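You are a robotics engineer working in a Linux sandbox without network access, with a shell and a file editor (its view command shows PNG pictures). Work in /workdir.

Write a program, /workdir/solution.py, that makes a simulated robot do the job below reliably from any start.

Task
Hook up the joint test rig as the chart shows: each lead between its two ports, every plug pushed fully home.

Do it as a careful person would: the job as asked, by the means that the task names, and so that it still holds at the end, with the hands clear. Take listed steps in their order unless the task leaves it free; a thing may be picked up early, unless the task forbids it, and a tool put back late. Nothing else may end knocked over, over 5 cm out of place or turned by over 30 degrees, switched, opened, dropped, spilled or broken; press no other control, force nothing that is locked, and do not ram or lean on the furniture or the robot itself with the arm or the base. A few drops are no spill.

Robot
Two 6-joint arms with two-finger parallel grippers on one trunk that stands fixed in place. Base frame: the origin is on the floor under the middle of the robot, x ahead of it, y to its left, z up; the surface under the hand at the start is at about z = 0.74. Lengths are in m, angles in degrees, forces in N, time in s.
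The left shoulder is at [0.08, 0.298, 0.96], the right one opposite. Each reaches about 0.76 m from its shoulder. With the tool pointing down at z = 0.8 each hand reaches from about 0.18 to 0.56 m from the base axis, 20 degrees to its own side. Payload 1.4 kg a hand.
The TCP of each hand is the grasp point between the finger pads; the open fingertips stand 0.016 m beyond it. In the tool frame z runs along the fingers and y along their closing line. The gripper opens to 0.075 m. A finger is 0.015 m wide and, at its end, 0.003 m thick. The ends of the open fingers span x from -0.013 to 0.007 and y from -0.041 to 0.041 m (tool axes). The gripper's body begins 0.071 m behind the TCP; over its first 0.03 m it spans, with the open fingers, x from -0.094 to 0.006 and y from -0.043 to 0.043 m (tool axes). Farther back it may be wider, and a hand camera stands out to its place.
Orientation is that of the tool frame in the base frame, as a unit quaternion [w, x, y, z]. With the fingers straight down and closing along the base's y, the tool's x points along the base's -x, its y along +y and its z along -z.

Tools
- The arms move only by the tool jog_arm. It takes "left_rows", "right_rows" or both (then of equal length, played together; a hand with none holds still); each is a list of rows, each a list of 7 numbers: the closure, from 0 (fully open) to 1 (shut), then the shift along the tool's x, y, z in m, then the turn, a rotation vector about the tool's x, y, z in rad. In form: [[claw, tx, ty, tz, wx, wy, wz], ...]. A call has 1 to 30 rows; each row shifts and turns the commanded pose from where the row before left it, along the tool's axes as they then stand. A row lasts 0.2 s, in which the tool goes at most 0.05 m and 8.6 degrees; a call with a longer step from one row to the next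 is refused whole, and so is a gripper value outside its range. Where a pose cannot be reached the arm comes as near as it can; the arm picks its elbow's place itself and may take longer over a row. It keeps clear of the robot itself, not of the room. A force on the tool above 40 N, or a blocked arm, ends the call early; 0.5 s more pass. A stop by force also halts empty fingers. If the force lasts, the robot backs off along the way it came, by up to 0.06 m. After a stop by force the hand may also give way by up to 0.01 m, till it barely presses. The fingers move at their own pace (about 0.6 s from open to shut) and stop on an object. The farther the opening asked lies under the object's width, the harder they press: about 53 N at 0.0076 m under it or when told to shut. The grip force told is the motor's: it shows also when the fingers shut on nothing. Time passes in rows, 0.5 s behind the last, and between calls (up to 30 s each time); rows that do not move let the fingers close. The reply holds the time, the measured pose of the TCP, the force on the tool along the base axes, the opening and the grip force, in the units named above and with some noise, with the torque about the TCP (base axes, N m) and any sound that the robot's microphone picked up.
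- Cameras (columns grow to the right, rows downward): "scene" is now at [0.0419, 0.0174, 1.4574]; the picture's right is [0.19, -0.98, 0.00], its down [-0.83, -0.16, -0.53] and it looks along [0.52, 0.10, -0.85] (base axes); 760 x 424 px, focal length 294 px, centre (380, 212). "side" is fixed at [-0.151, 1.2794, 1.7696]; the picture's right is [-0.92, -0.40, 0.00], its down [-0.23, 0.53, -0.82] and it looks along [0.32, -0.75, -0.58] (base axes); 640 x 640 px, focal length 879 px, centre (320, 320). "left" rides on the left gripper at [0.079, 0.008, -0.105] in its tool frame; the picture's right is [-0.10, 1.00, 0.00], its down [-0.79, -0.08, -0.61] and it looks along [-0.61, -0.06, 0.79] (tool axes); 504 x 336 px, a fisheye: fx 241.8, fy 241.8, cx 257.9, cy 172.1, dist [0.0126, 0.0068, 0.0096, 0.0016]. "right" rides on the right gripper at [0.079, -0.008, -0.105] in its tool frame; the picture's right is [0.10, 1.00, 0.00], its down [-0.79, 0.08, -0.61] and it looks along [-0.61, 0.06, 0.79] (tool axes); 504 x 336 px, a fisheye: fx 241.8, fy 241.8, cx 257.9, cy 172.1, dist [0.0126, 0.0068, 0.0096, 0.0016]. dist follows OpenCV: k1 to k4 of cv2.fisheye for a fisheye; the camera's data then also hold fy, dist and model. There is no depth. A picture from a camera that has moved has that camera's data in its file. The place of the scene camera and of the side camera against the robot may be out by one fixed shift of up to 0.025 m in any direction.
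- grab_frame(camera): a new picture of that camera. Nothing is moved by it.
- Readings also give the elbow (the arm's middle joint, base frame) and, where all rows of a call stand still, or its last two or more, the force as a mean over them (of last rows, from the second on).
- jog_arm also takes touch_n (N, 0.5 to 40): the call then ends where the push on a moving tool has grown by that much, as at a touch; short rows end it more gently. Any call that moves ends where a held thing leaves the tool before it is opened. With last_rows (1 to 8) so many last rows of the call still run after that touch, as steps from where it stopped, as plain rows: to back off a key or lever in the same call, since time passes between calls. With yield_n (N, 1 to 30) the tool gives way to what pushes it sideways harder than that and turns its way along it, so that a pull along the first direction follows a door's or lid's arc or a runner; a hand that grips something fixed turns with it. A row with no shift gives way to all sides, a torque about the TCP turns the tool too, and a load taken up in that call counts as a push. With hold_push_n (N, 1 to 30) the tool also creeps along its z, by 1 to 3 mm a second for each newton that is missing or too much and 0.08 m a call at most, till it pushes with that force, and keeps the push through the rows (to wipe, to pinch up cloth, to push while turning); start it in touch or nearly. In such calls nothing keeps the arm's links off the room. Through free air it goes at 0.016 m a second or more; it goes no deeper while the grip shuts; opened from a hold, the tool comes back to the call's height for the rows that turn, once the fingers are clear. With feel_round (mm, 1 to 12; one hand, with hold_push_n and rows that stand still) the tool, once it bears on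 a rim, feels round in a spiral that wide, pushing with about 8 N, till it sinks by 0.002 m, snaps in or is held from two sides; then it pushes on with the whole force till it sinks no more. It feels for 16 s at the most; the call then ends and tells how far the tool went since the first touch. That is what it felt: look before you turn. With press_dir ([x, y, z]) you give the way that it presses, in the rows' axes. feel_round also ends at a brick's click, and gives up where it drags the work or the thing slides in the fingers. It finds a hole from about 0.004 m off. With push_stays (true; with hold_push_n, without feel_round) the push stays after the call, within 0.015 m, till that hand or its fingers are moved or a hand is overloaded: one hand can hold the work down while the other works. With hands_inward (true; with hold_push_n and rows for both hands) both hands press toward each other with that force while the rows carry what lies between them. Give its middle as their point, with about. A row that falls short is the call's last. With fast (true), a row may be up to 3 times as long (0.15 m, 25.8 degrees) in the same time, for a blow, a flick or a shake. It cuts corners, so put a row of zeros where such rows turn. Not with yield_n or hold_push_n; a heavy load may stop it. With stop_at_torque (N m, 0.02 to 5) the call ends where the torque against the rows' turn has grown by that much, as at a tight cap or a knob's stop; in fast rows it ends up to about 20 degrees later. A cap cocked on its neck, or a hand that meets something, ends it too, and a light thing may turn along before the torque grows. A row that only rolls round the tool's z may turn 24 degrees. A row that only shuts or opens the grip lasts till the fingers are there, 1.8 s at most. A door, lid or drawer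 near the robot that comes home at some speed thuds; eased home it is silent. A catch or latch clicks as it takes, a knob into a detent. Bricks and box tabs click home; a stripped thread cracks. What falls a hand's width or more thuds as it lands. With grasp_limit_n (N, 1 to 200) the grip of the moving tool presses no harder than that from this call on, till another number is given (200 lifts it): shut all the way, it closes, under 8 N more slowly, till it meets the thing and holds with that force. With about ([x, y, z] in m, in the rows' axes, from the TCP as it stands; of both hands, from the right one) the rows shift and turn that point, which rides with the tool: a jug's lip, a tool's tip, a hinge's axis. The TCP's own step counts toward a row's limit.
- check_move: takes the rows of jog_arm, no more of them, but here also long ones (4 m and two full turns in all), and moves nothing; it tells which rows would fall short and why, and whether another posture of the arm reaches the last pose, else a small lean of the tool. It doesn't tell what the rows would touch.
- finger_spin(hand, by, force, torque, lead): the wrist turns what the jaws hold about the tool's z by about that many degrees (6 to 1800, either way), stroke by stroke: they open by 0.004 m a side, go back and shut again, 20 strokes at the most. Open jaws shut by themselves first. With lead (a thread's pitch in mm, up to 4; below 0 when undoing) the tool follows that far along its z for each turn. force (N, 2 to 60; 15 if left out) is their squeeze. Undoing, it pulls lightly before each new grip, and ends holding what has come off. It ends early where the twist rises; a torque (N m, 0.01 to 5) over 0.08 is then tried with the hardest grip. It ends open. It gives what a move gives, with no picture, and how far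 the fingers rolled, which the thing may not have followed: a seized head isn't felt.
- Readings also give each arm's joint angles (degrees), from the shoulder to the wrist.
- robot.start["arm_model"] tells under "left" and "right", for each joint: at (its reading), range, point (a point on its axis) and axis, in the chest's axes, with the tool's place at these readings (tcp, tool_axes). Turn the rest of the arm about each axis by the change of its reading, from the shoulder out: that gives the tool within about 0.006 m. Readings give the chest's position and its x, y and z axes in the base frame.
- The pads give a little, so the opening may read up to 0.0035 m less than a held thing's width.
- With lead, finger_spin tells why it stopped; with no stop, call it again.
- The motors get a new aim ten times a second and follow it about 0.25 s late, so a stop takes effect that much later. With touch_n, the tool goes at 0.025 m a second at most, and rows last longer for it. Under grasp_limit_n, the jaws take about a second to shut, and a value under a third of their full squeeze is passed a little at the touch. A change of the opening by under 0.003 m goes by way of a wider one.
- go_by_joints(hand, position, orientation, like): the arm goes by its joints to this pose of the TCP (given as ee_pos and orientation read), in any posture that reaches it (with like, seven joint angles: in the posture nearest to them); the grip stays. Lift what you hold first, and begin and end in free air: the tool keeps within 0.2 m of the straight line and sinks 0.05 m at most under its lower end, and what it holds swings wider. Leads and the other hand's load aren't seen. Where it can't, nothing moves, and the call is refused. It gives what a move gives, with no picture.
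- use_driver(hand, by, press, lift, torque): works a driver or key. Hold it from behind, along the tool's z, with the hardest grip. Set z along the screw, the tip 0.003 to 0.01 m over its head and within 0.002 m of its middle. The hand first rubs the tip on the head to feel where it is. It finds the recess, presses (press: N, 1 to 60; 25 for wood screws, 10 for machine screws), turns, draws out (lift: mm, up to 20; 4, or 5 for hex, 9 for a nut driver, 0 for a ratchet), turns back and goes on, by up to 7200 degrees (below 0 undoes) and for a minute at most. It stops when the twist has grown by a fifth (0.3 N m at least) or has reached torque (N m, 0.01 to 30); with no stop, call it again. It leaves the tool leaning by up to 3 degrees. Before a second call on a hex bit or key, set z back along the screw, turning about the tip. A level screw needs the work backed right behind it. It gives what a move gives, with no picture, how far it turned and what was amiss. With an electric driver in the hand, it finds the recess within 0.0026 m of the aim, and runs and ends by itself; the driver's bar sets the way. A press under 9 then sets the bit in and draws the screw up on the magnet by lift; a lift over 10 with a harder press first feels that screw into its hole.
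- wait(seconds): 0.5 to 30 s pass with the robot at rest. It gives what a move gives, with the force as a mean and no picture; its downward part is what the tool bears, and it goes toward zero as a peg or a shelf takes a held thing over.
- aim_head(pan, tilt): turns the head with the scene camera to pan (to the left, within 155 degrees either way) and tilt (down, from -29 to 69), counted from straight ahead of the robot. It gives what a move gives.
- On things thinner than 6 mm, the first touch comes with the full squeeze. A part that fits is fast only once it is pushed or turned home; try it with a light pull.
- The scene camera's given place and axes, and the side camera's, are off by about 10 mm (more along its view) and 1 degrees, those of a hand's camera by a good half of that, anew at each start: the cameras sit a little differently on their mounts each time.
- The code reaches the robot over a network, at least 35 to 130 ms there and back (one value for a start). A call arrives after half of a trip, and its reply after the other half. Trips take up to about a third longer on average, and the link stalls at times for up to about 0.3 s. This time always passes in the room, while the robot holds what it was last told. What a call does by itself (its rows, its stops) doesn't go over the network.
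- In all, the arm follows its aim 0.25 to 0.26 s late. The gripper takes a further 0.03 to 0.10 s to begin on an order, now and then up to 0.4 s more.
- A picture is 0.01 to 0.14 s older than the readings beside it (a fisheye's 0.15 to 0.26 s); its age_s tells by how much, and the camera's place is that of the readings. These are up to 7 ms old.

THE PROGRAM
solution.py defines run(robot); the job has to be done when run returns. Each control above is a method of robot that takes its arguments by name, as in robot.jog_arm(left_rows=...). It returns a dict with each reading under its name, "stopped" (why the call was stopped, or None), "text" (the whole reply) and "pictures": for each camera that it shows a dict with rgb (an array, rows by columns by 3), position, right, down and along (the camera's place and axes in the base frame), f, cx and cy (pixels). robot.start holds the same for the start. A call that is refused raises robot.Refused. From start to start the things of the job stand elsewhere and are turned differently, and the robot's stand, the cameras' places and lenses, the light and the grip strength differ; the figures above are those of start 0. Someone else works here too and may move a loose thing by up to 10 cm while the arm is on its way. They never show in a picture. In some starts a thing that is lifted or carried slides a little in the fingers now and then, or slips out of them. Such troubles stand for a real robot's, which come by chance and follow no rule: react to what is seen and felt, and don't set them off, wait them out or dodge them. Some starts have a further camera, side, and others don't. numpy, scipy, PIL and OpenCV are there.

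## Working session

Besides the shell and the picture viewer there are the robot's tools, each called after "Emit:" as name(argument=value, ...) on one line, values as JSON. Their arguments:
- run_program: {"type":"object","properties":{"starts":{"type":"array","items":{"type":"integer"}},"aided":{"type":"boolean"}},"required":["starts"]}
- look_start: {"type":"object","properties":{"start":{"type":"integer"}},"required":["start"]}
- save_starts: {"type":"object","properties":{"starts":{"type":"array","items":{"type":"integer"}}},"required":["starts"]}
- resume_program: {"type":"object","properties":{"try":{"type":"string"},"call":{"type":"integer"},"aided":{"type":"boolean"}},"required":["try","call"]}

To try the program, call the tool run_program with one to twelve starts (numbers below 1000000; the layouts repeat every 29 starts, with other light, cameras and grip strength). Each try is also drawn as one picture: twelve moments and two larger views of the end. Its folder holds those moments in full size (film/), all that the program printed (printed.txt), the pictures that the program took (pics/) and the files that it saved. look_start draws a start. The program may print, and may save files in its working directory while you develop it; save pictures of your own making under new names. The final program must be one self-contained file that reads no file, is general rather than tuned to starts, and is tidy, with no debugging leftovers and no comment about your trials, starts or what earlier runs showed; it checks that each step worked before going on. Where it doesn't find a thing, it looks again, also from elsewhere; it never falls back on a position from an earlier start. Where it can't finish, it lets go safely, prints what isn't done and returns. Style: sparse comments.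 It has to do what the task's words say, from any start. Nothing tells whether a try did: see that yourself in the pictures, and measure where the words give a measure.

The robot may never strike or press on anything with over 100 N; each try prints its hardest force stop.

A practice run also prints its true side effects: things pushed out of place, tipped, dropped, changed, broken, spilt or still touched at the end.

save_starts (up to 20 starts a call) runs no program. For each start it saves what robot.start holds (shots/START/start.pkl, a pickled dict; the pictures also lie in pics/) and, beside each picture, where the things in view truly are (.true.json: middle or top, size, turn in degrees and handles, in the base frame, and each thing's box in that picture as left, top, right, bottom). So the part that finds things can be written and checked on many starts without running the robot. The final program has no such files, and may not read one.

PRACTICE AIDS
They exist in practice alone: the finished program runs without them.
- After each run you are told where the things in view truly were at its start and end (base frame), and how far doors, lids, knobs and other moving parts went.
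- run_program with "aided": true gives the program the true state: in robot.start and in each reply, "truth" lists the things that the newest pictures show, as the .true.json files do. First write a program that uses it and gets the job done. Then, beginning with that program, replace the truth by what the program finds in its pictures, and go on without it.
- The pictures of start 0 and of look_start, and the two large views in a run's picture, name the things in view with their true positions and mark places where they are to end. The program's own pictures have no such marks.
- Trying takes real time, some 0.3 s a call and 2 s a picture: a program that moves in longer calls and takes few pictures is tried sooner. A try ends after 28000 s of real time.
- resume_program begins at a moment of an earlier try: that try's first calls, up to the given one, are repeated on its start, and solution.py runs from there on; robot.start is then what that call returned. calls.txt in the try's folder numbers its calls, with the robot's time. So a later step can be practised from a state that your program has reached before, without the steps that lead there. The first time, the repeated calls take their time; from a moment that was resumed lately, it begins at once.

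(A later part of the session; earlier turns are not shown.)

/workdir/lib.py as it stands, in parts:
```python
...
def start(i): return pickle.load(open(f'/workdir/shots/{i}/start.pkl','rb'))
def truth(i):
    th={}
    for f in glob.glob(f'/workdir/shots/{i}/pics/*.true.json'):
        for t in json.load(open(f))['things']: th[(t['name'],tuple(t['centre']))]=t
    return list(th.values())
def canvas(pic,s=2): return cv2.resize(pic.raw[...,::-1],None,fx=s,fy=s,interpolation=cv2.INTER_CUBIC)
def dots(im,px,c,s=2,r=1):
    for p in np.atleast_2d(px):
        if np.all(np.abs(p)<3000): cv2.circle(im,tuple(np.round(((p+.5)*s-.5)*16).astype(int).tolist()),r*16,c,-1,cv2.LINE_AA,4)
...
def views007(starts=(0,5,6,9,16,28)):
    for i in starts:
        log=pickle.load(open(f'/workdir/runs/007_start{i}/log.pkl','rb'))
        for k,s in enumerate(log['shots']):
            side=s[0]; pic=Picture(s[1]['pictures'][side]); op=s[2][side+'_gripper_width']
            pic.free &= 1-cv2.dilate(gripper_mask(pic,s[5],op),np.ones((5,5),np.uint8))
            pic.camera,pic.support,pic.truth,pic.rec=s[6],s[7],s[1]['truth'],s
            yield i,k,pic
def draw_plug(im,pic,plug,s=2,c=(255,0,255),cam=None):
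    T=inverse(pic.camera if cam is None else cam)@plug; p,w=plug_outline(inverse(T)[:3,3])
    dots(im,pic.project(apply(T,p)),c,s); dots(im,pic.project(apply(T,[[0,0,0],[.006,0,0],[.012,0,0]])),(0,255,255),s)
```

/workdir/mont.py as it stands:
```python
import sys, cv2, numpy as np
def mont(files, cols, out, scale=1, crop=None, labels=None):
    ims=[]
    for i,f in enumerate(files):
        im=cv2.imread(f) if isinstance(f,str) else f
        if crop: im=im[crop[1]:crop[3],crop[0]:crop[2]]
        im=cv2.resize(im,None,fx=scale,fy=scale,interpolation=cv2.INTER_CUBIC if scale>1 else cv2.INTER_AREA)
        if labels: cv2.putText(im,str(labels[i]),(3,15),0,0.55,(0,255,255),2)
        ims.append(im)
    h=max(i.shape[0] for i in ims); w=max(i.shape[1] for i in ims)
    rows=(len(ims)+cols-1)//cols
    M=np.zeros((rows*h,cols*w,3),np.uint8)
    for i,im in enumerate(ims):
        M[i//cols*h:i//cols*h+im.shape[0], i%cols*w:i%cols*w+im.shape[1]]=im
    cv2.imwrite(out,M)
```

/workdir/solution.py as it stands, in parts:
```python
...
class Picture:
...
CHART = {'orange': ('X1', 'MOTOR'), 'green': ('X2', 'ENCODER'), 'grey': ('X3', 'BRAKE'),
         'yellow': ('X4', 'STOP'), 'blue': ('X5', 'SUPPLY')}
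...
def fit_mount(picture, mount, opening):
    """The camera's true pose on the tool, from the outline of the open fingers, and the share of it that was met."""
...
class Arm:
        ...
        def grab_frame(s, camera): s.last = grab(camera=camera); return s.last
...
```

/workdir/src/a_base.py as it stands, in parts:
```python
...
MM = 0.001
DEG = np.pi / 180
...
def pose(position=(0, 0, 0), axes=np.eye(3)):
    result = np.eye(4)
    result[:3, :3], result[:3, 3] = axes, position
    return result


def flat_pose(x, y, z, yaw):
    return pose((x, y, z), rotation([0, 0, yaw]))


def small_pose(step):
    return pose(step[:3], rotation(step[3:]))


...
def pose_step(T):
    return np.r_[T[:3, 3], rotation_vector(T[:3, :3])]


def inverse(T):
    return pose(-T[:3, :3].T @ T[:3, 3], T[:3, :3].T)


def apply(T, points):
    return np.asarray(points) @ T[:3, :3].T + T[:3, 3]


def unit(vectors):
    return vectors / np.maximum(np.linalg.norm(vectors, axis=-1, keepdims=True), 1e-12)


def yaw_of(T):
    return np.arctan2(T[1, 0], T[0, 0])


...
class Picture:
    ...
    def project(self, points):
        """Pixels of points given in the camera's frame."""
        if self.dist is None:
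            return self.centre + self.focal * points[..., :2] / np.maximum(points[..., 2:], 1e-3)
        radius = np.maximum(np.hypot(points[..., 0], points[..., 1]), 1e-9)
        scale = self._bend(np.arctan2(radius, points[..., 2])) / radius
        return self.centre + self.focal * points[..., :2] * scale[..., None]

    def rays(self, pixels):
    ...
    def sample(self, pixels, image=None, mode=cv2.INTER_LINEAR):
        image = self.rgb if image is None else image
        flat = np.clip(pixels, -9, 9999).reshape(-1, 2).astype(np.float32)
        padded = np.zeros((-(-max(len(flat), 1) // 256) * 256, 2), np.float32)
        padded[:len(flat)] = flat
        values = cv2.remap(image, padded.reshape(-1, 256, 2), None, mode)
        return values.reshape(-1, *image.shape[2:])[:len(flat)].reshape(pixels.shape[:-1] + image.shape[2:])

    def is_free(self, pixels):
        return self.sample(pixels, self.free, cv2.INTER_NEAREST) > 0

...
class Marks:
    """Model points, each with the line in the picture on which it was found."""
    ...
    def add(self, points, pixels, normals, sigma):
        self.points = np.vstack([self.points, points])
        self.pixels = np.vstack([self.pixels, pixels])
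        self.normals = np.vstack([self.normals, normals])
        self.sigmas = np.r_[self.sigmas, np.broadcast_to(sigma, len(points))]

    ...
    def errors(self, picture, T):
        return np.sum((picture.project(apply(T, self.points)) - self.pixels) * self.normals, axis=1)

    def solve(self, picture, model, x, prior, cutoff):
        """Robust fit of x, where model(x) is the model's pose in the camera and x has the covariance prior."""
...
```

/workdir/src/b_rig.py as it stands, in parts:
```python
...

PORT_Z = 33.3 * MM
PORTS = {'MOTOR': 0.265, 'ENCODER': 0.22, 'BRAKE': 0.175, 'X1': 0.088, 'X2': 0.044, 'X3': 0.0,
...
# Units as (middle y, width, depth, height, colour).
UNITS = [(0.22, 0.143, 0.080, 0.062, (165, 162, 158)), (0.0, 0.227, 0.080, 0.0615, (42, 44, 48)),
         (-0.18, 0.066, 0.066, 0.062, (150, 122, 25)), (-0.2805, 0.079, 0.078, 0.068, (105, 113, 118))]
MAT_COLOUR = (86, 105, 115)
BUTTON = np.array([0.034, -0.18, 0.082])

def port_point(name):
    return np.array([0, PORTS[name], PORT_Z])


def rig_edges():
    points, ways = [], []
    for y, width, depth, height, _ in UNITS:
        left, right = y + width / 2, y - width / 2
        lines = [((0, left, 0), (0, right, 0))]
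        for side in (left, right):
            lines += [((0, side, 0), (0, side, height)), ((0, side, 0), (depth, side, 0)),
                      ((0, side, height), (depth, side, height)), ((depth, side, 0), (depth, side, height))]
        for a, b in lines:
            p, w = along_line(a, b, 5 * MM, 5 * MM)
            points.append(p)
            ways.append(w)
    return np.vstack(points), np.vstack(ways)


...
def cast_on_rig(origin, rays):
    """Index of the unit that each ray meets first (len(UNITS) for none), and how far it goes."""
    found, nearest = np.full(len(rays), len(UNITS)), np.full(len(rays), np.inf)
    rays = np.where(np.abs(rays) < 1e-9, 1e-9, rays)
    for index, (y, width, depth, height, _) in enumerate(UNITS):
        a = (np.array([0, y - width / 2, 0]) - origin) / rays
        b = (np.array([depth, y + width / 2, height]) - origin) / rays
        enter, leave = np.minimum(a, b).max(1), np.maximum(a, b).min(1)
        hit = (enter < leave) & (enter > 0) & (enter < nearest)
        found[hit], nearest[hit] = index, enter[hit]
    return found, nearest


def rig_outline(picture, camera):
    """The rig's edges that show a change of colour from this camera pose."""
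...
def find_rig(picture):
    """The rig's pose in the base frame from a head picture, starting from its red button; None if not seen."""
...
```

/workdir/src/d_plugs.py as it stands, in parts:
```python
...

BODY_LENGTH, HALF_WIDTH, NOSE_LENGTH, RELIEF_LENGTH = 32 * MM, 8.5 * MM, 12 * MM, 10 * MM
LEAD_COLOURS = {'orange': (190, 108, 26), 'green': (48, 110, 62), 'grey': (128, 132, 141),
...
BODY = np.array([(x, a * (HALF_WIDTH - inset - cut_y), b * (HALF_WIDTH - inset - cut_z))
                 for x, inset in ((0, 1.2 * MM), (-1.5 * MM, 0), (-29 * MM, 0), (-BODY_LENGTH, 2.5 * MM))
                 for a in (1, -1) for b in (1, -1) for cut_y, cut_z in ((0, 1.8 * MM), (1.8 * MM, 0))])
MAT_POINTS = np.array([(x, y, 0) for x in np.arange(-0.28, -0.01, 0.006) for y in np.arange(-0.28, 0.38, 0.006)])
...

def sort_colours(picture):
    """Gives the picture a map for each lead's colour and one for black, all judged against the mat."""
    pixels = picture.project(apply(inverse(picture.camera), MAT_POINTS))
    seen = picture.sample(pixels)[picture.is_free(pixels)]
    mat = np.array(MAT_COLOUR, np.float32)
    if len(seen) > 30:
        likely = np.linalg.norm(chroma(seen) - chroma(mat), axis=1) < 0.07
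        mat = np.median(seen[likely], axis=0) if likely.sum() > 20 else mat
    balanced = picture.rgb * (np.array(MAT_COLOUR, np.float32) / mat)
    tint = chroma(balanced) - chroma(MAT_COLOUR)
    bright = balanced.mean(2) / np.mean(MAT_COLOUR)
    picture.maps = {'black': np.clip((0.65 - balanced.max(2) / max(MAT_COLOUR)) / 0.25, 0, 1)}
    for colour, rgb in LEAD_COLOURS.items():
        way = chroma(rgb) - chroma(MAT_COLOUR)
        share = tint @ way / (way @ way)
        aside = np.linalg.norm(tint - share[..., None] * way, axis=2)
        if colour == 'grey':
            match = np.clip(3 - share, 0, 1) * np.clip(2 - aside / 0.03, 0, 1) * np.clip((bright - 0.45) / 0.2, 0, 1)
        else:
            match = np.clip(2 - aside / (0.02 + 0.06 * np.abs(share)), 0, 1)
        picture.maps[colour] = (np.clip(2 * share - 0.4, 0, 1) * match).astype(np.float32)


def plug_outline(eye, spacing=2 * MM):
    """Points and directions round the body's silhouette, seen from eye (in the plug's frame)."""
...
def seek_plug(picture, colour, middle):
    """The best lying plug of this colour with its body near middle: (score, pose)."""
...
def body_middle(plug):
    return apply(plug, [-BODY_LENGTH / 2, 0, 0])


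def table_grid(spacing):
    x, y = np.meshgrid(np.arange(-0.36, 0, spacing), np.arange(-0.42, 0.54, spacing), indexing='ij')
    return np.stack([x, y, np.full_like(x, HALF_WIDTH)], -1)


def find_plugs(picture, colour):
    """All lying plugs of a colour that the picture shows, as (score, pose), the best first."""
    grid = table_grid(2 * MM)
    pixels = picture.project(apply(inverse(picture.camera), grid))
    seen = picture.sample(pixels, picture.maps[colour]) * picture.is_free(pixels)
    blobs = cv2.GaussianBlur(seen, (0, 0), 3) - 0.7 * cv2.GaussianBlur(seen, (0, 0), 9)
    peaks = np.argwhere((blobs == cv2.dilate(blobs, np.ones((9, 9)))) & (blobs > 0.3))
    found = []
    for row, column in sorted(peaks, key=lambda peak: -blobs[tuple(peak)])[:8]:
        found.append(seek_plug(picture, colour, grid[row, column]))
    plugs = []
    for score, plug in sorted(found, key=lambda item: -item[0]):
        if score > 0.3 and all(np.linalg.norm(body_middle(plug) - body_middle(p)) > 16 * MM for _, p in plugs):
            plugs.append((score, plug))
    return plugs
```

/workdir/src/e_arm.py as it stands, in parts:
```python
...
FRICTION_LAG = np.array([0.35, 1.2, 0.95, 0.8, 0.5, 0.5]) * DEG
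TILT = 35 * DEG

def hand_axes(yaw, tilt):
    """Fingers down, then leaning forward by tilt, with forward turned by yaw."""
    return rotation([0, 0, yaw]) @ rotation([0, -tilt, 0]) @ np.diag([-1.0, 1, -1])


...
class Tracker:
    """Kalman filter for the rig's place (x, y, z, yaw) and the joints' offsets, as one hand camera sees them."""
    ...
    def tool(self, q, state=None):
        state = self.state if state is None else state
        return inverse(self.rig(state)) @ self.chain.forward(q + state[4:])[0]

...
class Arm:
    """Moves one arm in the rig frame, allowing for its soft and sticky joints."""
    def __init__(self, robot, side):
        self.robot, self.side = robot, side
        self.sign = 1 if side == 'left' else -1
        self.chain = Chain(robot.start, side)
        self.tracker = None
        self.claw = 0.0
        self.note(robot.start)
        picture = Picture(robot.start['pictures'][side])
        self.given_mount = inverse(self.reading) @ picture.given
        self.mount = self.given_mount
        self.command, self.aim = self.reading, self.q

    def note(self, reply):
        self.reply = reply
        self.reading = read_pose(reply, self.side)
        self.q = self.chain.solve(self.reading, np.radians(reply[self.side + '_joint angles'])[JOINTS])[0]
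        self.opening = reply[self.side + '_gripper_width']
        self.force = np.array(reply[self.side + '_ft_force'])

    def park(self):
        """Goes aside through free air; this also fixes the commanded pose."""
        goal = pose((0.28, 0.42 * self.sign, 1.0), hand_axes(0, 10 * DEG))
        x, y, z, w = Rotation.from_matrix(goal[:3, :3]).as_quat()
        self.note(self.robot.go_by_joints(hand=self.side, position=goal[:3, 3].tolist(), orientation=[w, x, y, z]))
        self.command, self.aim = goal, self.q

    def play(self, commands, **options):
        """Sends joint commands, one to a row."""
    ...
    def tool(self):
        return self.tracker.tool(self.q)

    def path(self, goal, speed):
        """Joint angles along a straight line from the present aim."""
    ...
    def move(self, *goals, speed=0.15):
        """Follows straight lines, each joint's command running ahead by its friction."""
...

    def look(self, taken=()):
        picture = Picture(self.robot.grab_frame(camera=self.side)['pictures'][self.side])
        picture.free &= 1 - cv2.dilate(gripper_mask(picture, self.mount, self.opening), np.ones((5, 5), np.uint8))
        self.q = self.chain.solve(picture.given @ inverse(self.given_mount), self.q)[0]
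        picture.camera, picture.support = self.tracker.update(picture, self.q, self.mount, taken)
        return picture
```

View /workdir/v/a.png

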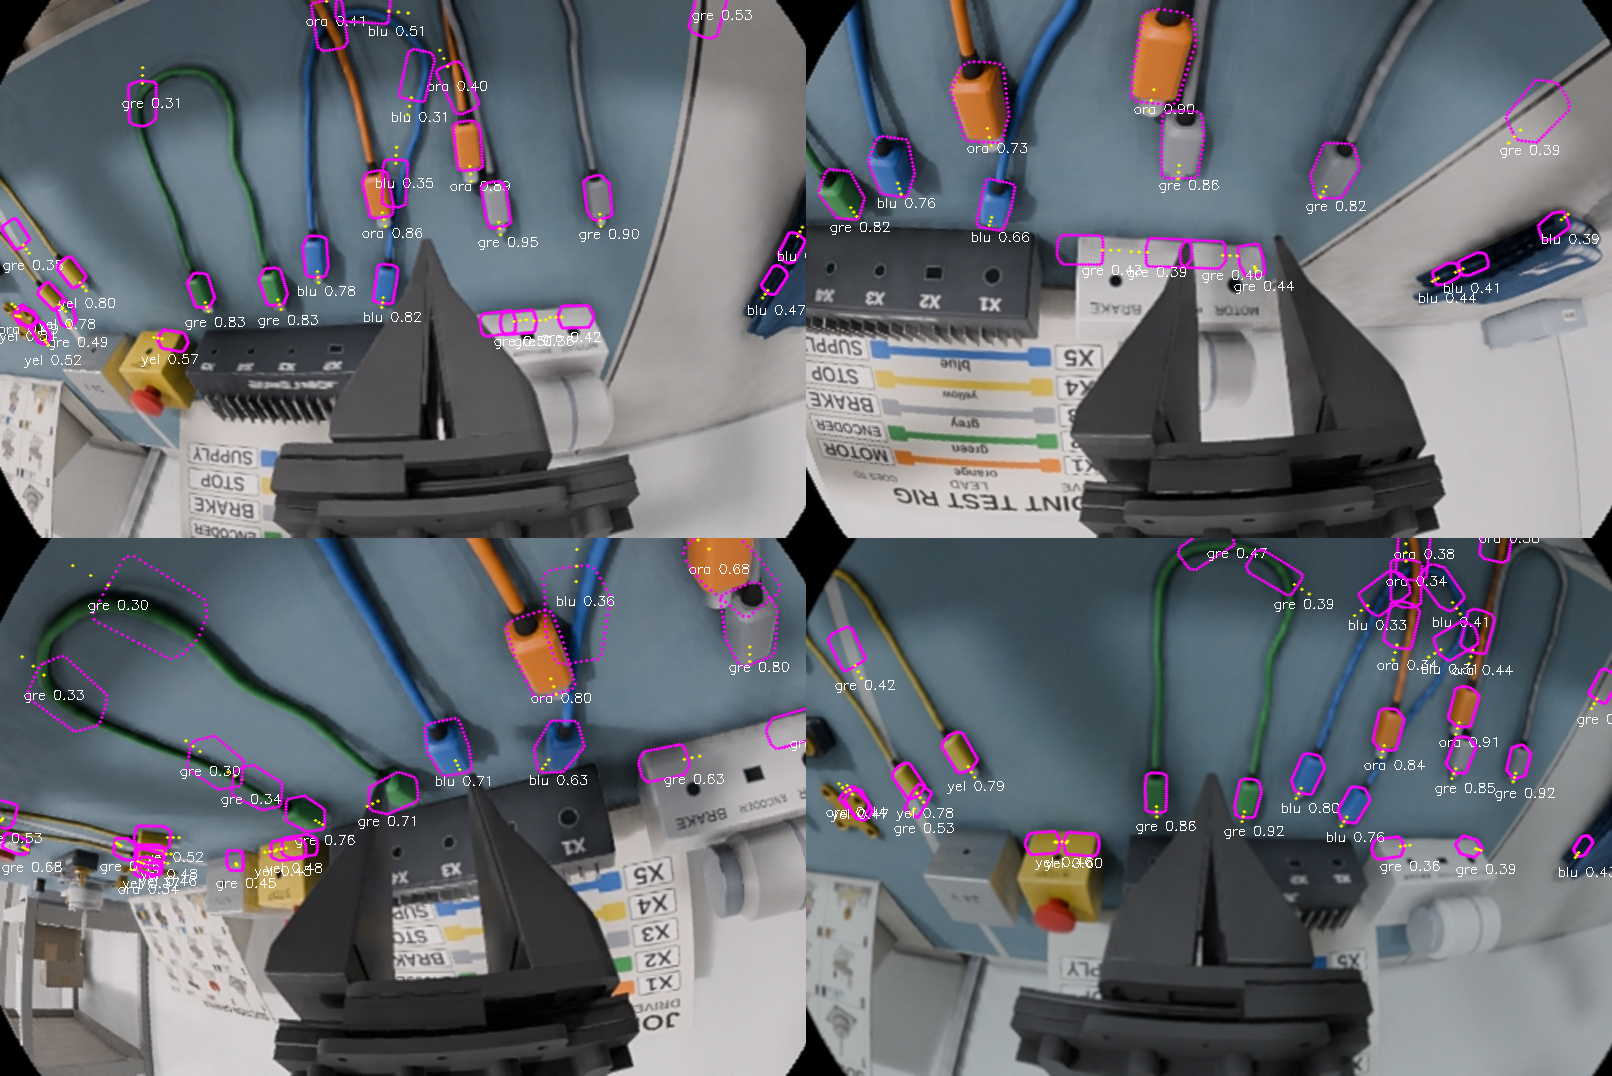

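```bash
cd /workdir; python - <<'E'
s=open('src/d_plugs.py').read()
s=s.replace("blobs > 0.3))","blobs > 0.36))").replace("x, y = np.meshgrid(np.arange(-0.36, 0, spacing)","x, y = np.meshgrid(np.arange(-0.36, -0.005, spacing)").replace("score > 0.3 and","score > 0.6 and")
s+='''

def plug_marks(picture, colour, view, reach):
    """Where the plug's colour ends, near the outline that it has at the pose view (in the camera's frame)."""
    eye = inverse(view)[:3, 3]
    points, ways = plug_outline(eye, 1.5 * MM)
    pixels, normals = picture.normals(apply(view, points), ways @ view[:3, :3].T)
    offsets = np.arange(-reach - 2, reach + 2.1, 0.5)
    line = pixels[:, None] + offsets[:, None] * normals[:, None]
    share = picture.sample(line, picture.maps[colour])
    fall = cv2.blur(share[:, :-6] - share[:, 6:], (3, 1))
    best = np.argmax(fall * np.exp(-0.5 * (offsets[3:-3] / (1.5 * reach)) ** 2), axis=1)
    strength = fall[np.arange(len(best)), best]
    pixels = pixels + offsets[3:-3][best, None] * normals
    offsets = np.arange(-2.5, 2.6, 0.5)
    line = pixels[:, None] + offsets[:, None] * normals[:, None]
    profile = picture.sample(line)
    change = profile[:, 0] - profile[:, -1]
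    size = np.linalg.norm(change, axis=1)
    share = np.clip(np.einsum('nsc,nc->ns', profile - profile[:, -1:], change) / np.maximum(size, 1)[:, None] ** 2, 0, 1)
    pixels = pixels + (0.5 * share.sum(1) - 2.75)[:, None] * normals
    keep = (strength > 0.4) & (size > 10) & picture.is_free(pixels)
    marks = Marks()
    marks.add(points[keep], pixels[keep], normals[keep], 0.6 + 15 / size[keep])
    return marks, len(points)


def fit_plug(picture, colour, view, spread, reaches=(4, 2.5, 1.5)):
    """Refines a plug's pose in the camera's frame; spread is how far it may shift and turn about its middle."""
    middle = pose((-BODY_LENGTH / 2, 0, 0))

    def model(step):
        return view @ middle @ small_pose(step) @ inverse(middle)

    x = np.zeros(6)
    for reach in reaches:
        marks, count = plug_marks(picture, colour, model(x), reach)
        x, _ = marks.solve(picture, model, x, np.diag(spread) ** 2, 1.2 * reach)
    return model(x), np.sum(np.abs(marks.errors(picture, model(x))) < 1) / count
'''
open('src/d_plugs.py','w').write(s)
E
cat > t8.py <<'E'
from lib import *
ims=[]
for i,k,pic in views007([int(a) for a in sys.argv[1].split(',')]):
    if k not in [int(a) for a in sys.argv[2].split(',')]: continue
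    sort_colours(pic)
    for c in CHART:
        for sc,p in find_plugs(pic,c):
            v=inverse(pic.camera)@p
            if np.linalg.norm(v[:3,3])>0.17 or sc<.7: continue
            v,sh=fit_plug(pic,c,v,[5*MM,5*MM,2*MM,6*DEG,5*DEG,10*DEG]); m,_=plug_marks(pic,c,v,1.5); p=pic.camera@v
            im=canvas(pic,5); draw_plug(im,pic,p,5); dots(im,m.pixels,(0,255,0),5)
            u=(pic.project(apply(v,[-.016,0,0]))*5).astype(int); im=cv2.copyMakeBorder(im,200,200,200,200,0)[u[1]+20:u[1]+380,u[0]+40:u[0]+360].copy()
            st=pose_step(inverse(flat_pose(0,0,0,yaw_of(p)))@p)
            cv2.putText(im,f'{i},{k} {sh:.2f} z{body_middle(p)[2]*1e3:.1f} r{st[3]/DEG:.0f} p{st[4]/DEG:.0f}',(2,15),0,.55,(255,255,255)); ims.append(im)
mont(ims[:15],5,'v/a.png')
E
python t8.py 5,16 2,6,7,14,15
```

```text
(no output)
```

View /workdir/v/a.png

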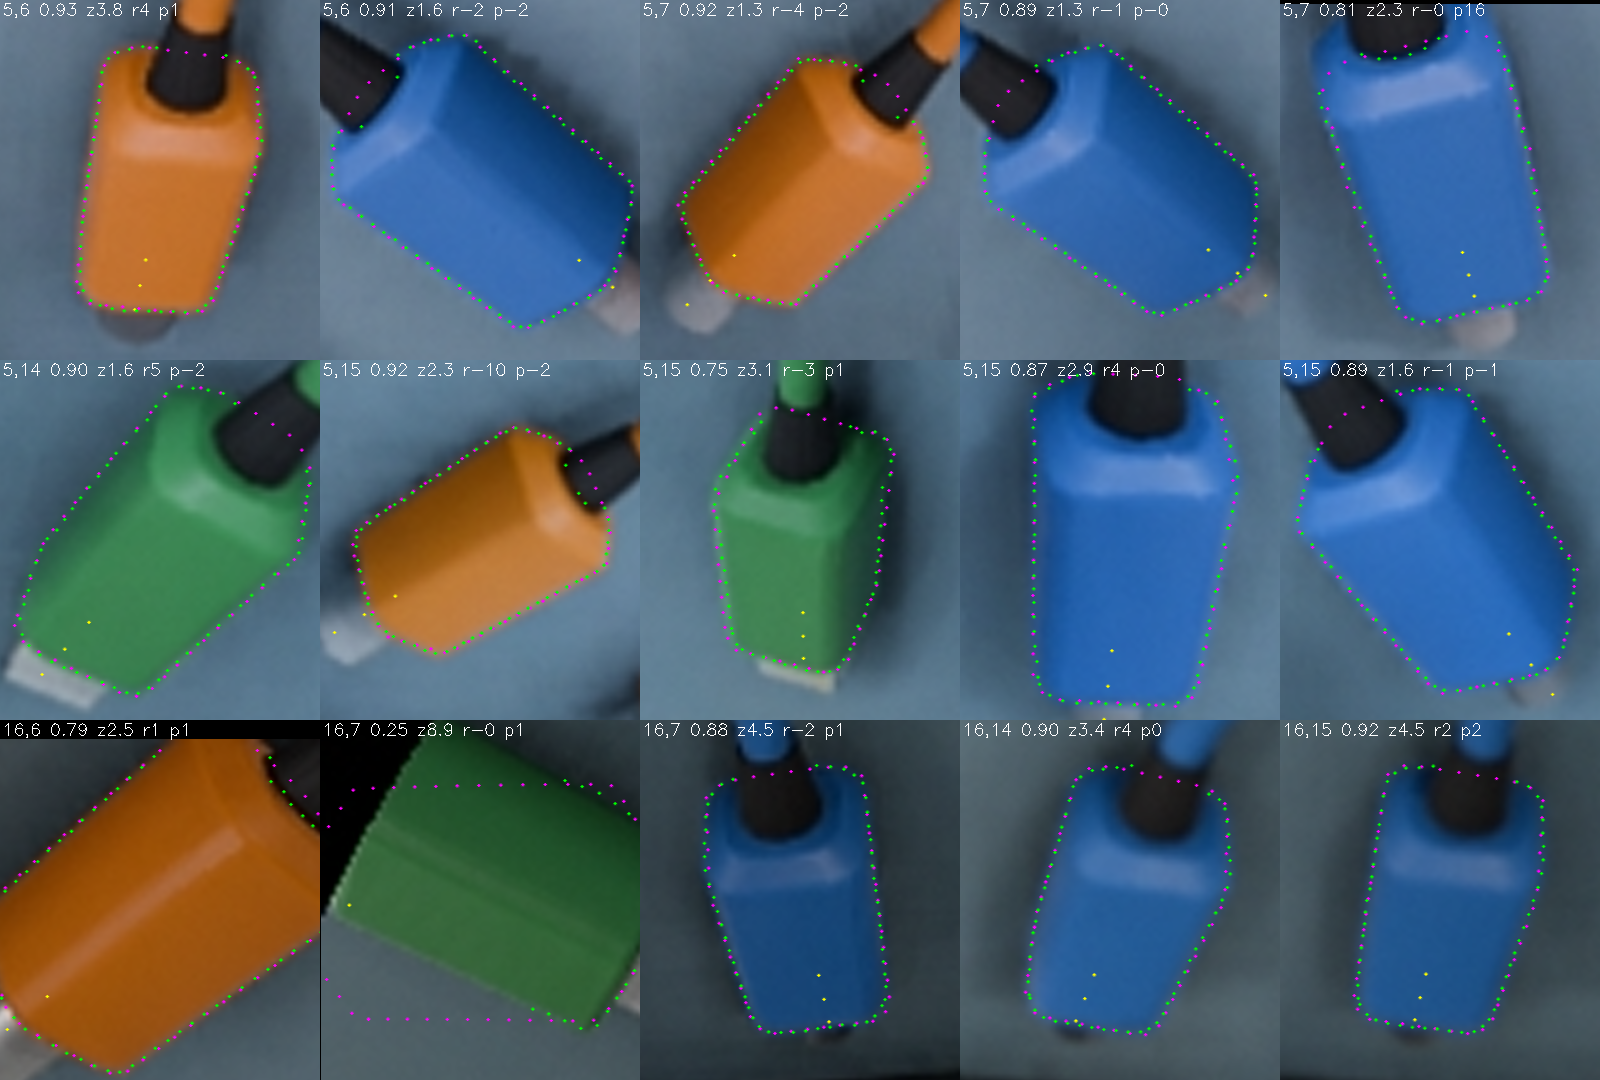

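```bash
cd /workdir; cat > t9.py <<'E'
from lib import *
import lib, os
from scipy.optimize import least_squares
if not os.path.exists('obs.pkl'):
    obs=[]
    for i,k,pic in views007():
        if pic.support<70: continue
        sort_colours(pic)
        for c in CHART:
            for sc,p in find_plugs(pic,c):
                v=inverse(pic.camera)@p
                if np.linalg.norm(v[:3,3])>0.25 or sc<.75: continue
                v,sh=fit_plug(pic,c,v,[5*MM,5*MM,2*MM,6*DEG,5*DEG,10*DEG]); m,_=plug_marks(pic,c,v,1.5)
                if sh>.75: obs.append((i,k,c,p,pic.camera,pic.rays(m.pixels),pic.camera@v))
    pickle.dump(obs,open('obs.pkl','wb'))
obs=pickle.load(open('obs.pkl','rb'))
groups=[]
for o in obs:
    for g in groups:
        if g[0][0]==o[0] and g[0][2]==o[2] and np.linalg.norm(g[0][3][:3,3]-o[3][:3,3])<.02: g.append(o); break
    else: groups.append([o])
groups=[g for g in groups if len(g)>=4]
print(len(groups),sum(map(len,groups)))
def body(p):
    L,w,h,fi,fl,ri,rl,c=p*MM
    return np.array([(x,a*(w-ins-cy),b*(h-ins-cz)) for x,ins in ((0,fi),(-fl,0),(-L+rl,0),(-L,ri)) for a in(1,-1) for b in (1,-1) for cy,cz in((0,c),(c,0))])
def resid(B,T,cam,rays,bias):
    V=apply(inverse(cam)@T,B); view=unit(V.mean(0)); a=unit(np.cross(view,[.3,.5,.8])); b=np.cross(view,a)
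    f=lambda r:np.column_stack([r@a,r@b])/(r@view)[:,None]*242
    F=f(V); H=F[cv2.convexHull(F.astype(np.float32),returnPoints=False)[:,0]]; S=unit(np.roll(H,-1,0)-H); N=np.column_stack([S[:,1],-S[:,0]])
    return (f(rays)@N.T-(H*N).sum(1)).max(1)-bias
p0=np.array([31,8.3,8.3,1.2,1.5,2.5,3,1.8,0])
def gres(p,g,x):
    B=body(p[:8]); T=g[0][3]@small_pose(x*[MM,MM,MM,DEG,DEG,DEG]); return np.concatenate([resid(B,T,o[4],o[5],p[8]) for o in g])
xs=np.zeros((len(groups),6)); p=p0.copy()
for it in range(10):
    H=np.eye(9)*.3; gr=.3*(p-p0); back=[]; tot=[]
    for g,x in zip(groups,xs):
        e=gres(p,g,x); A=np.column_stack([(gres(p,g,x+s)-e)/1e-3 for s in 1e-3*np.eye(6)]); B=np.column_stack([(gres(p+s,g,x)-e)/1e-3 for s in 1e-3*np.eye(9)])
        w=1/(1+(e/1.)**2); Hi=np.linalg.inv(A.T@(A*w[:,None])+.05*np.eye(6)); C=A.T@(B*w[:,None]); gc=A.T@(w*e)
        H+=B.T@(B*w[:,None])-C.T@Hi@C; gr+=B.T@(w*e)-C.T@Hi@gc; back.append((Hi,C,gc)); tot.append(e)
    st=-np.linalg.solve(H,gr)*(it>1); p+=st
    for x,(Hi,C,gc) in zip(xs,back): x-=Hi@(gc+C@st)
print(p,np.median(np.abs(np.concatenate(tot))))
print(np.array([[g[0][0],body_middle(g[0][3]@small_pose(x*[MM,MM,MM,DEG,DEG,DEG]))[2]*1e3,x[3],x[4]] for g,x in zip(groups,xs)]).T.round(1))
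E
python t9.py
```

```text
16 85
[30.95  8.31  8.36  1.26  0.95  2.23  2.72  2.37 -0.06] 0.2758413331357894
[[ 0.   0.   5.   5.   5.   6.   6.   6.   9.   9.   9.  16.  16.  16.  28.  28. ]
 [ 4.6  4.2  4.5  5.3  4.8  5.2  5.2  4.9  5.6  6.3  5.1  6.2  4.7  4.8  5.8  4.6]
 [-2.8  0.2  3.3 -4.2  0.7 -7.2 -0.6 -1.1  0.8  1.1  2.5  0.2  0.   1.7 -1.3 -0.1]
 [-4.1 -2.1 -0.  -0.4 -0.8 -1.  -0.6 -0.3 -1.   0.8 -0.1  3.  -1.2 -0.9  0.7 -1.3]]
```

```bash
cd /workdir; cat >> t9.py <<'E'
for i in (0,5,6,9,16,28):
    th=[t for t in truth(i) if t['name'].endswith('plug')]
    log=pickle.load(open(f'runs/007_start{i}/log.pkl','rb')); rig=flat_pose(*log['shots'][7][8][:4])
    A=[];B=[]
    for g,x in zip(groups,xs):
        if g[0][0]!=i: continue
        T=g[0][3]@small_pose(x*[MM,MM,MM,DEG,DEG,DEG]); c=apply(T,[-.0135,0,0])
        t=min([t for t in th if t['name'].startswith(g[0][2])],key=lambda t:np.linalg.norm(t['centre']-apply(rig,c))); A.append(c);B.append(t['centre'])
    A=np.array(A);B=np.array(B)
    print(i,[(round(np.linalg.norm(A[a]-A[b])*1e3,1),round(np.linalg.norm(B[a]-B[b])*1e3,1)) for a,b in itertools.combinations(range(len(A)),2)], B[:,2])
E
sed -i 's/len(g)>=4/len(g)>=3/' t9.py; python t9.py | sed 's/np.float64//g'
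```

```text
18 91
[30.84  8.31  8.37  1.31  0.96  2.14  2.64  2.39 -0.05] 0.2792405363017405
[[ 0.   0.   5.   5.   5.   5.   6.   6.   6.   9.   9.   9.   9.  16.  16.  16.  28.  28. ]
 [ 4.6  4.2  4.5  5.3  4.8  5.2  5.2  5.2  4.9  5.6  6.3  5.1  5.   6.2  4.7  4.8  5.8  4.6]
 [-3.   0.4  3.3 -4.3  0.7 -1.7 -7.5 -0.5 -1.1  0.8  1.   2.5  2.6  0.2  0.   1.7 -1.3 -0.1]
 [-4.  -2.1 -0.  -0.4 -0.8  1.7 -1.1 -0.6 -0.3 -1.   0.8 -0.1  1.2  3.  -1.2 -0.8  0.6 -1.3]]
0 [((80.5), (79.9))] [0.75 0.75]
5 [((137.1), (135.2)), ((63.7), (61.8)), ((69.0), (68.9)), ((74.3), (74.5)), ((197.7), (195.8)), ((124.0), (121.8))] [0.75 0.75 0.75 0.75]
6 [((64.6), (64.1)), ((103.8), (102.1)), ((56.8), (55.2))] [0.75 0.75 0.75]
9 [((80.5), (80.3)), ((60.7), (63.3)), ((232.9), (234.7)), ((135.7), (138.0)), ((303.4), (305.0)), ((172.2), (171.5))] [0.75 0.75 0.75 0.75]
16 [((150.0), (147.4)), ((227.6), (225.0)), ((79.9), (80.0))] [0.75 0.75 0.75]
28 [((124.5), (123.0))] [0.75 0.75]
```

```bash
cd /workdir; cat >> t9.py <<'E'
R=np.array([body_middle(g[0][3]@small_pose(x*[MM,MM,MM,DEG,DEG,DEG]))*1e3 for g,x in zip(groups,xs)]); print(R[np.argsort(R[:,0])].T.round(1))
E
python t9.py | tail -3; cat > t10.py <<'E'
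from lib import *
ims=[]
for i,k,pic in views007((5,28)):
    if k not in (6,13): continue
    im=canvas(pic,6); T=inverse(pic.camera); dots(im,pic.project(apply(T,rig_outline(pic,pic.camera)[0])),(255,0,255),6)
    y=.14 if k==6 else -.14
    u=(pic.project(apply(T,[0,y,.03]))*6).astype(int); ims.append(im[u[1]-260:u[1]+240,max(0,u[0]-450):u[0]+450])
mont(ims,2,'v/a.png')
E
python t10.py
```

```text
[[-137.9 -107.2  -99.2  -98.9  -90.8  -90.5  -87.9  -79.   -78.8  -77.3  -66.9  -59.8  -58.4  -58.1  -57.2  -56.1  -54.3  -47.7]
 [-124.    29.8  167.3  140.6    7.3  -37.3   41.8  173.3   39.2   87.5   46.6   95.1   -7.1  159.3  -84.3   -4.4   97.2   75.6]
 [   5.     4.5    5.8    6.2    4.2    5.2    5.2    6.3    5.1    4.8    4.6    5.6    4.9    5.3    4.8    4.7    5.2    4.6]]
```

View /workdir/v/a.png

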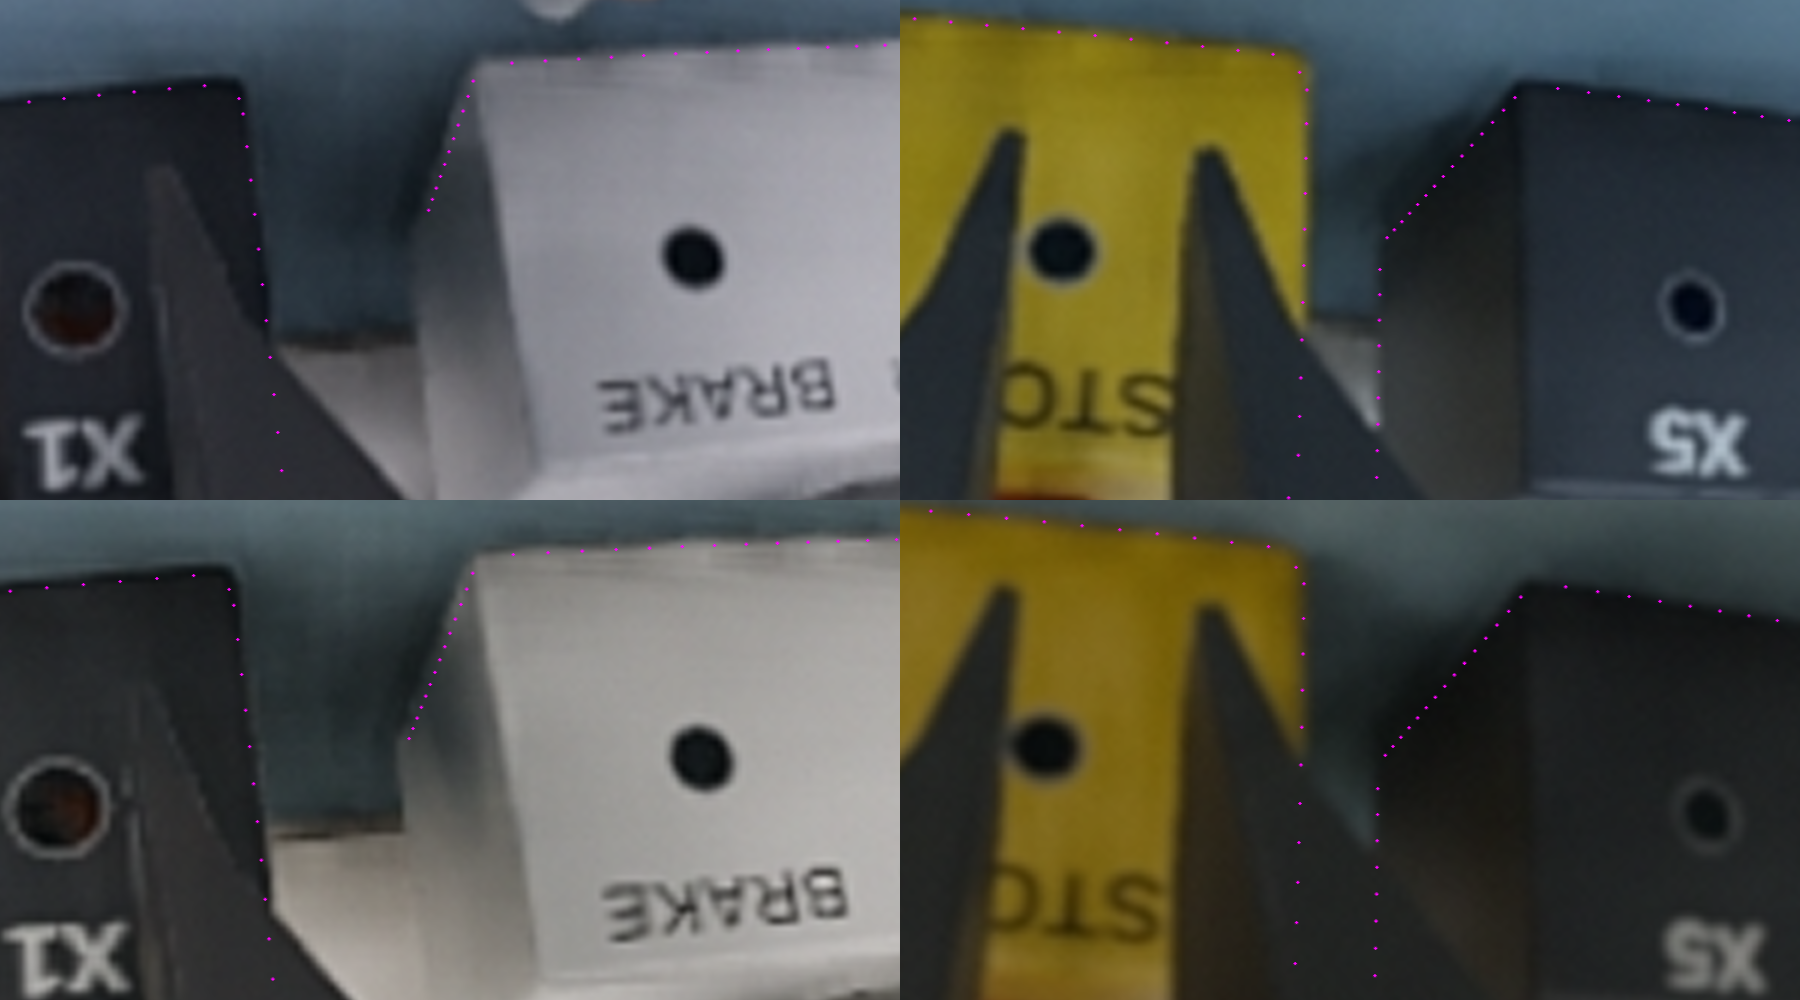

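```bash
cd /workdir; python - <<'E'
s=open('src/b_rig.py').read()
s=s.replace("PORT_Z = 33.3 * MM","PORT_Z, FOOT_Z = 36.5 * MM, 3.2 * MM")
s=s.replace("0.080, 0.062,","0.080, 0.0652,").replace("0.080, 0.0615,","0.080, 0.0647,").replace("0.066, 0.062,","0.066, 0.0653,").replace("0.078, 0.068,","0.078, 0.0712,").replace("-0.18, 0.082]","-0.18, 0.085]")
s=s.replace("""        lines = [((0, left, 0), (0, right, 0))]
        for side in (left, right):
            lines += [((0, side, 0), (0, side, height)), ((0, side, 0), (depth, side, 0)),
                      ((0, side, height), (depth, side, height)), ((depth, side, 0), (depth, side, height))]""",
"""        lines = [((0, left, FOOT_Z), (0, right, FOOT_Z))]
        for side in (left, right):
            corners = [(0, side, FOOT_Z), (0, side, height), (depth, side, height), (depth, side, FOOT_Z)]
            lines += zip(corners, corners[1:] + corners[:1])""")
s=s.replace("np.array([0, y - width / 2, 0]) - origin","np.array([0, y - width / 2, FOOT_Z]) - origin")
open('src/b_rig.py','w').write(s)
s=open('src/d_plugs.py').read()
s=s.replace("32 * MM, 8.5 * MM, 12 * MM","31 * MM, 8.35 * MM, 12 * MM").replace("((0, 1.2 * MM), (-1.5 * MM, 0), (-29 * MM, 0), (-BODY_LENGTH, 2.5 * MM))","((0, 1.3 * MM), (-MM, 0), (-28.3 * MM, 0), (-BODY_LENGTH, 2.2 * MM))").replace("1.8 * MM","2.4 * MM")
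open('src/d_plugs.py','w').write(s)
s=open('src/e_arm.py').read()
s=s.replace("TILT = 35 * DEG","DITHER = np.array([0.5, 1.2, -0.9, 0.9, 0.7, 0.7]) * DEG\nTILT = 35 * DEG")
s=s.replace("        self.claw = 0.0\n","        self.claw = 0.0\n        self.bias = np.zeros(6)\n")
s=s.replace("""    def look(self""","""    def settle(self, goal, tolerance=0.7 * MM, tries=3):
        \"\"\"Comes to rest exactly at goal: a fading shake frees the joints, and what is left over is learnt.\"\"\"
        self.aim = self.path(goal, 1)[-1]
        for _ in range(tries):
            shake = [self.aim + self.bias + size * (-1) ** k * DITHER for k, size in enumerate(np.linspace(2.2, 0.6, 14))]
            self.play(shake + [self.aim + self.bias] * 2)
            self.bias += 0.8 * (self.aim - self.q)
            if np.linalg.norm(self.tool()[:3, 3] - goal[:3, 3]) < tolerance:
                break

    def look(self""")
s=s.replace("        return picture\n","        sort_colours(picture)\n        return picture\n")
open('src/e_arm.py','w').write(s)
s=open('lib.py').read()
s=s.replace("pic.camera,pic.support,pic.truth,pic.rec=s[6],","pic.camera,pic.support,pic.truth,pic.rec=pose((0,0,.0032))@s[6],")
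open('lib.py','w').write(s)
E
cat > dev_head.py <<'E'

import pickle, time
np.set_printoptions(suppress=True, linewidth=200, precision=2)
LOG = []
class Rec:
    def __init__(s, robot): s.robot = robot; s.start = robot.start; s.Refused = robot.Refused; s.calls = 0
    def __getattr__(s, k):
        def call(**kw):
            s.calls += 1; r = getattr(s.robot, k)(**kw)
            if k == 'grab_frame': s.last = r
            return r
        return call
def fmt(T):
    return str(np.r_[T[:3, 3] * 1e3, Rotation.from_matrix(T[:3, :3]).as_euler('xyz') / DEG].round(1))
def look(a, tag, taken=()):
    pic = a.look(taken)
    LOG.append(dict(tag=tag, side=a.side, data=a.robot.last['pictures'][a.side], truth=a.robot.last.get('truth'), reply=a.reply, q=a.q, aim=a.aim, mount=a.mount,
                    camera=pic.camera, support=pic.support, state=a.tracker.state.copy(), opening=a.opening, call=a.robot.calls))
    return pic
def setup(robot):
    rec = Rec(robot)
    arms = [Arm(rec, 'left'), Arm(rec, 'right')]
    for a in arms:
        a.mount, share = fit_mount(Picture(robot.start['pictures'][a.side]), a.given_mount, a.opening); a.park()
    rec.aim_head(pan=0, tilt=55)
    rig = find_rig(Picture(rec.grab_frame(camera='scene')['pictures']['scene']))
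    for a in arms: a.tracker = Tracker(a.chain, rig)
    return arms
def run(robot):
    try: main(robot)
    finally: pickle.dump(LOG, open('log.pkl', 'wb'))
GRIP = pose((-23 * MM, 0, 10 * MM), hand_axes(0, TILT))
def flat(p): 
    return flat_pose(*body_middle(p)[:2], HALF_WIDTH, yaw_of(p)) @ pose((BODY_LENGTH / 2, 0, 0))
def pick(a, colour, plug, taken=()):
    a.claw = 0.55
    a.move(pose((0, 0, 0.07)) @ plug @ GRIP, pose((0, 0, 0.025)) @ plug @ GRIP)
    for h in (0.025, 0.012, 0):
        pic = look(a, 'hover', taken); sc, plug = seek_plug(pic, colour, body_middle(plug))
        v, sh = fit_plug(pic, colour, inverse(pic.camera) @ plug, [5*MM,5*MM,1*MM,4*DEG,4*DEG,10*DEG]); plug = pic.camera @ v
        print('hover', round(pic.support), round(sc, 2), round(sh, 2), fmt(plug), 'tool', fmt(inverse(flat(plug)) @ a.tool() @ inverse(GRIP)))
        plug = flat(plug)
        goal = pose((0, 0, h)) @ plug @ GRIP
        if h < 0.02: a.move(goal, speed=0.05)
        if h: a.settle(goal, tries=2)
    pic = look(a, 'down', taken); print('down', fmt(inverse(plug) @ a.tool() @ inverse(GRIP)), a.force)
    a.claw = 1; a.play([a.aim + a.bias] * 5); print('shut', a.opening, a.reply[a.side + '_grip_force'], a.force)
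    pic = look(a, 'shut', taken)
    held = inverse(a.tool()) @ plug
    a.move(pose((0, 0, 0.04)) @ plug @ GRIP, speed=0.08)
    return held
def measure(a, colour, held, tag, taken=()):
    pic = look(a, tag, taken)
    v, sh = fit_plug(pic, colour, inverse(a.mount) @ held, [3*MM,1*MM,2*MM,2*DEG,5*DEG,2*DEG])
    LOG[-1]['view'] = v; LOG[-1]['colour'] = colour
    held = a.mount @ v
    print(tag, round(pic.support), round(sh, 2), 'held', fmt(GRIP @ held), 'plug', fmt(pic.camera @ v), 'F', a.force)
    return held, pic
E
cat > dev1.py <<'E'
def main(robot):
    L, R = setup(robot); a = L
    a.claw = 1; a.move(pose((-0.2, 0.15, 0.17), hand_axes(0, 0))); pic = look(a, 'survey')
    colour, port = 'orange', 'X1'
    plugs = find_plugs(pic, colour); plug = min([p for _, p in plugs[:2]], key=lambda p: p[1, 3])
    held = pick(a, colour, plug)
    held, pic = measure(a, colour, held, 'lifted')
    goal = pose(port_point(port))
    a.move(pose((-0.045, 0, 0)) @ goal @ inverse(held))
    for d in (-0.045, -0.025, -0.016, -0.016):
        held, pic = measure(a, colour, held, 'pre')
        t = pose((d, 0, 0)) @ goal @ inverse(held)
        a.move(t, speed=.05); a.settle(t); print('  settled', fmt(a.tool() @ held), a.bias / DEG)
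    held, pic = measure(a, colour, held, 'pre')
    way = (a.tool()[:3, :3].T @ [1, 0, 0]).tolist()
    r = a.robot.jog_arm(left_rows=[[1, 0, 0, 0, 0, 0, 0]] * 20, hold_push_n=10, press_dir=way); print(r['text']); a.note(r)
    held, pic = measure(a, colour, held, 'push')
    r = a.robot.jog_arm(left_rows=[[1, 0, 0, 0, 0, 0, 0]] * 20, hold_push_n=20, feel_round=4, press_dir=way); print(r['text']); a.note(r)
    held, pic = measure(a, colour, held, 'feel')
E
cat src/*.py dev_head.py dev1.py > solution.py
```

```text
(no output)
```

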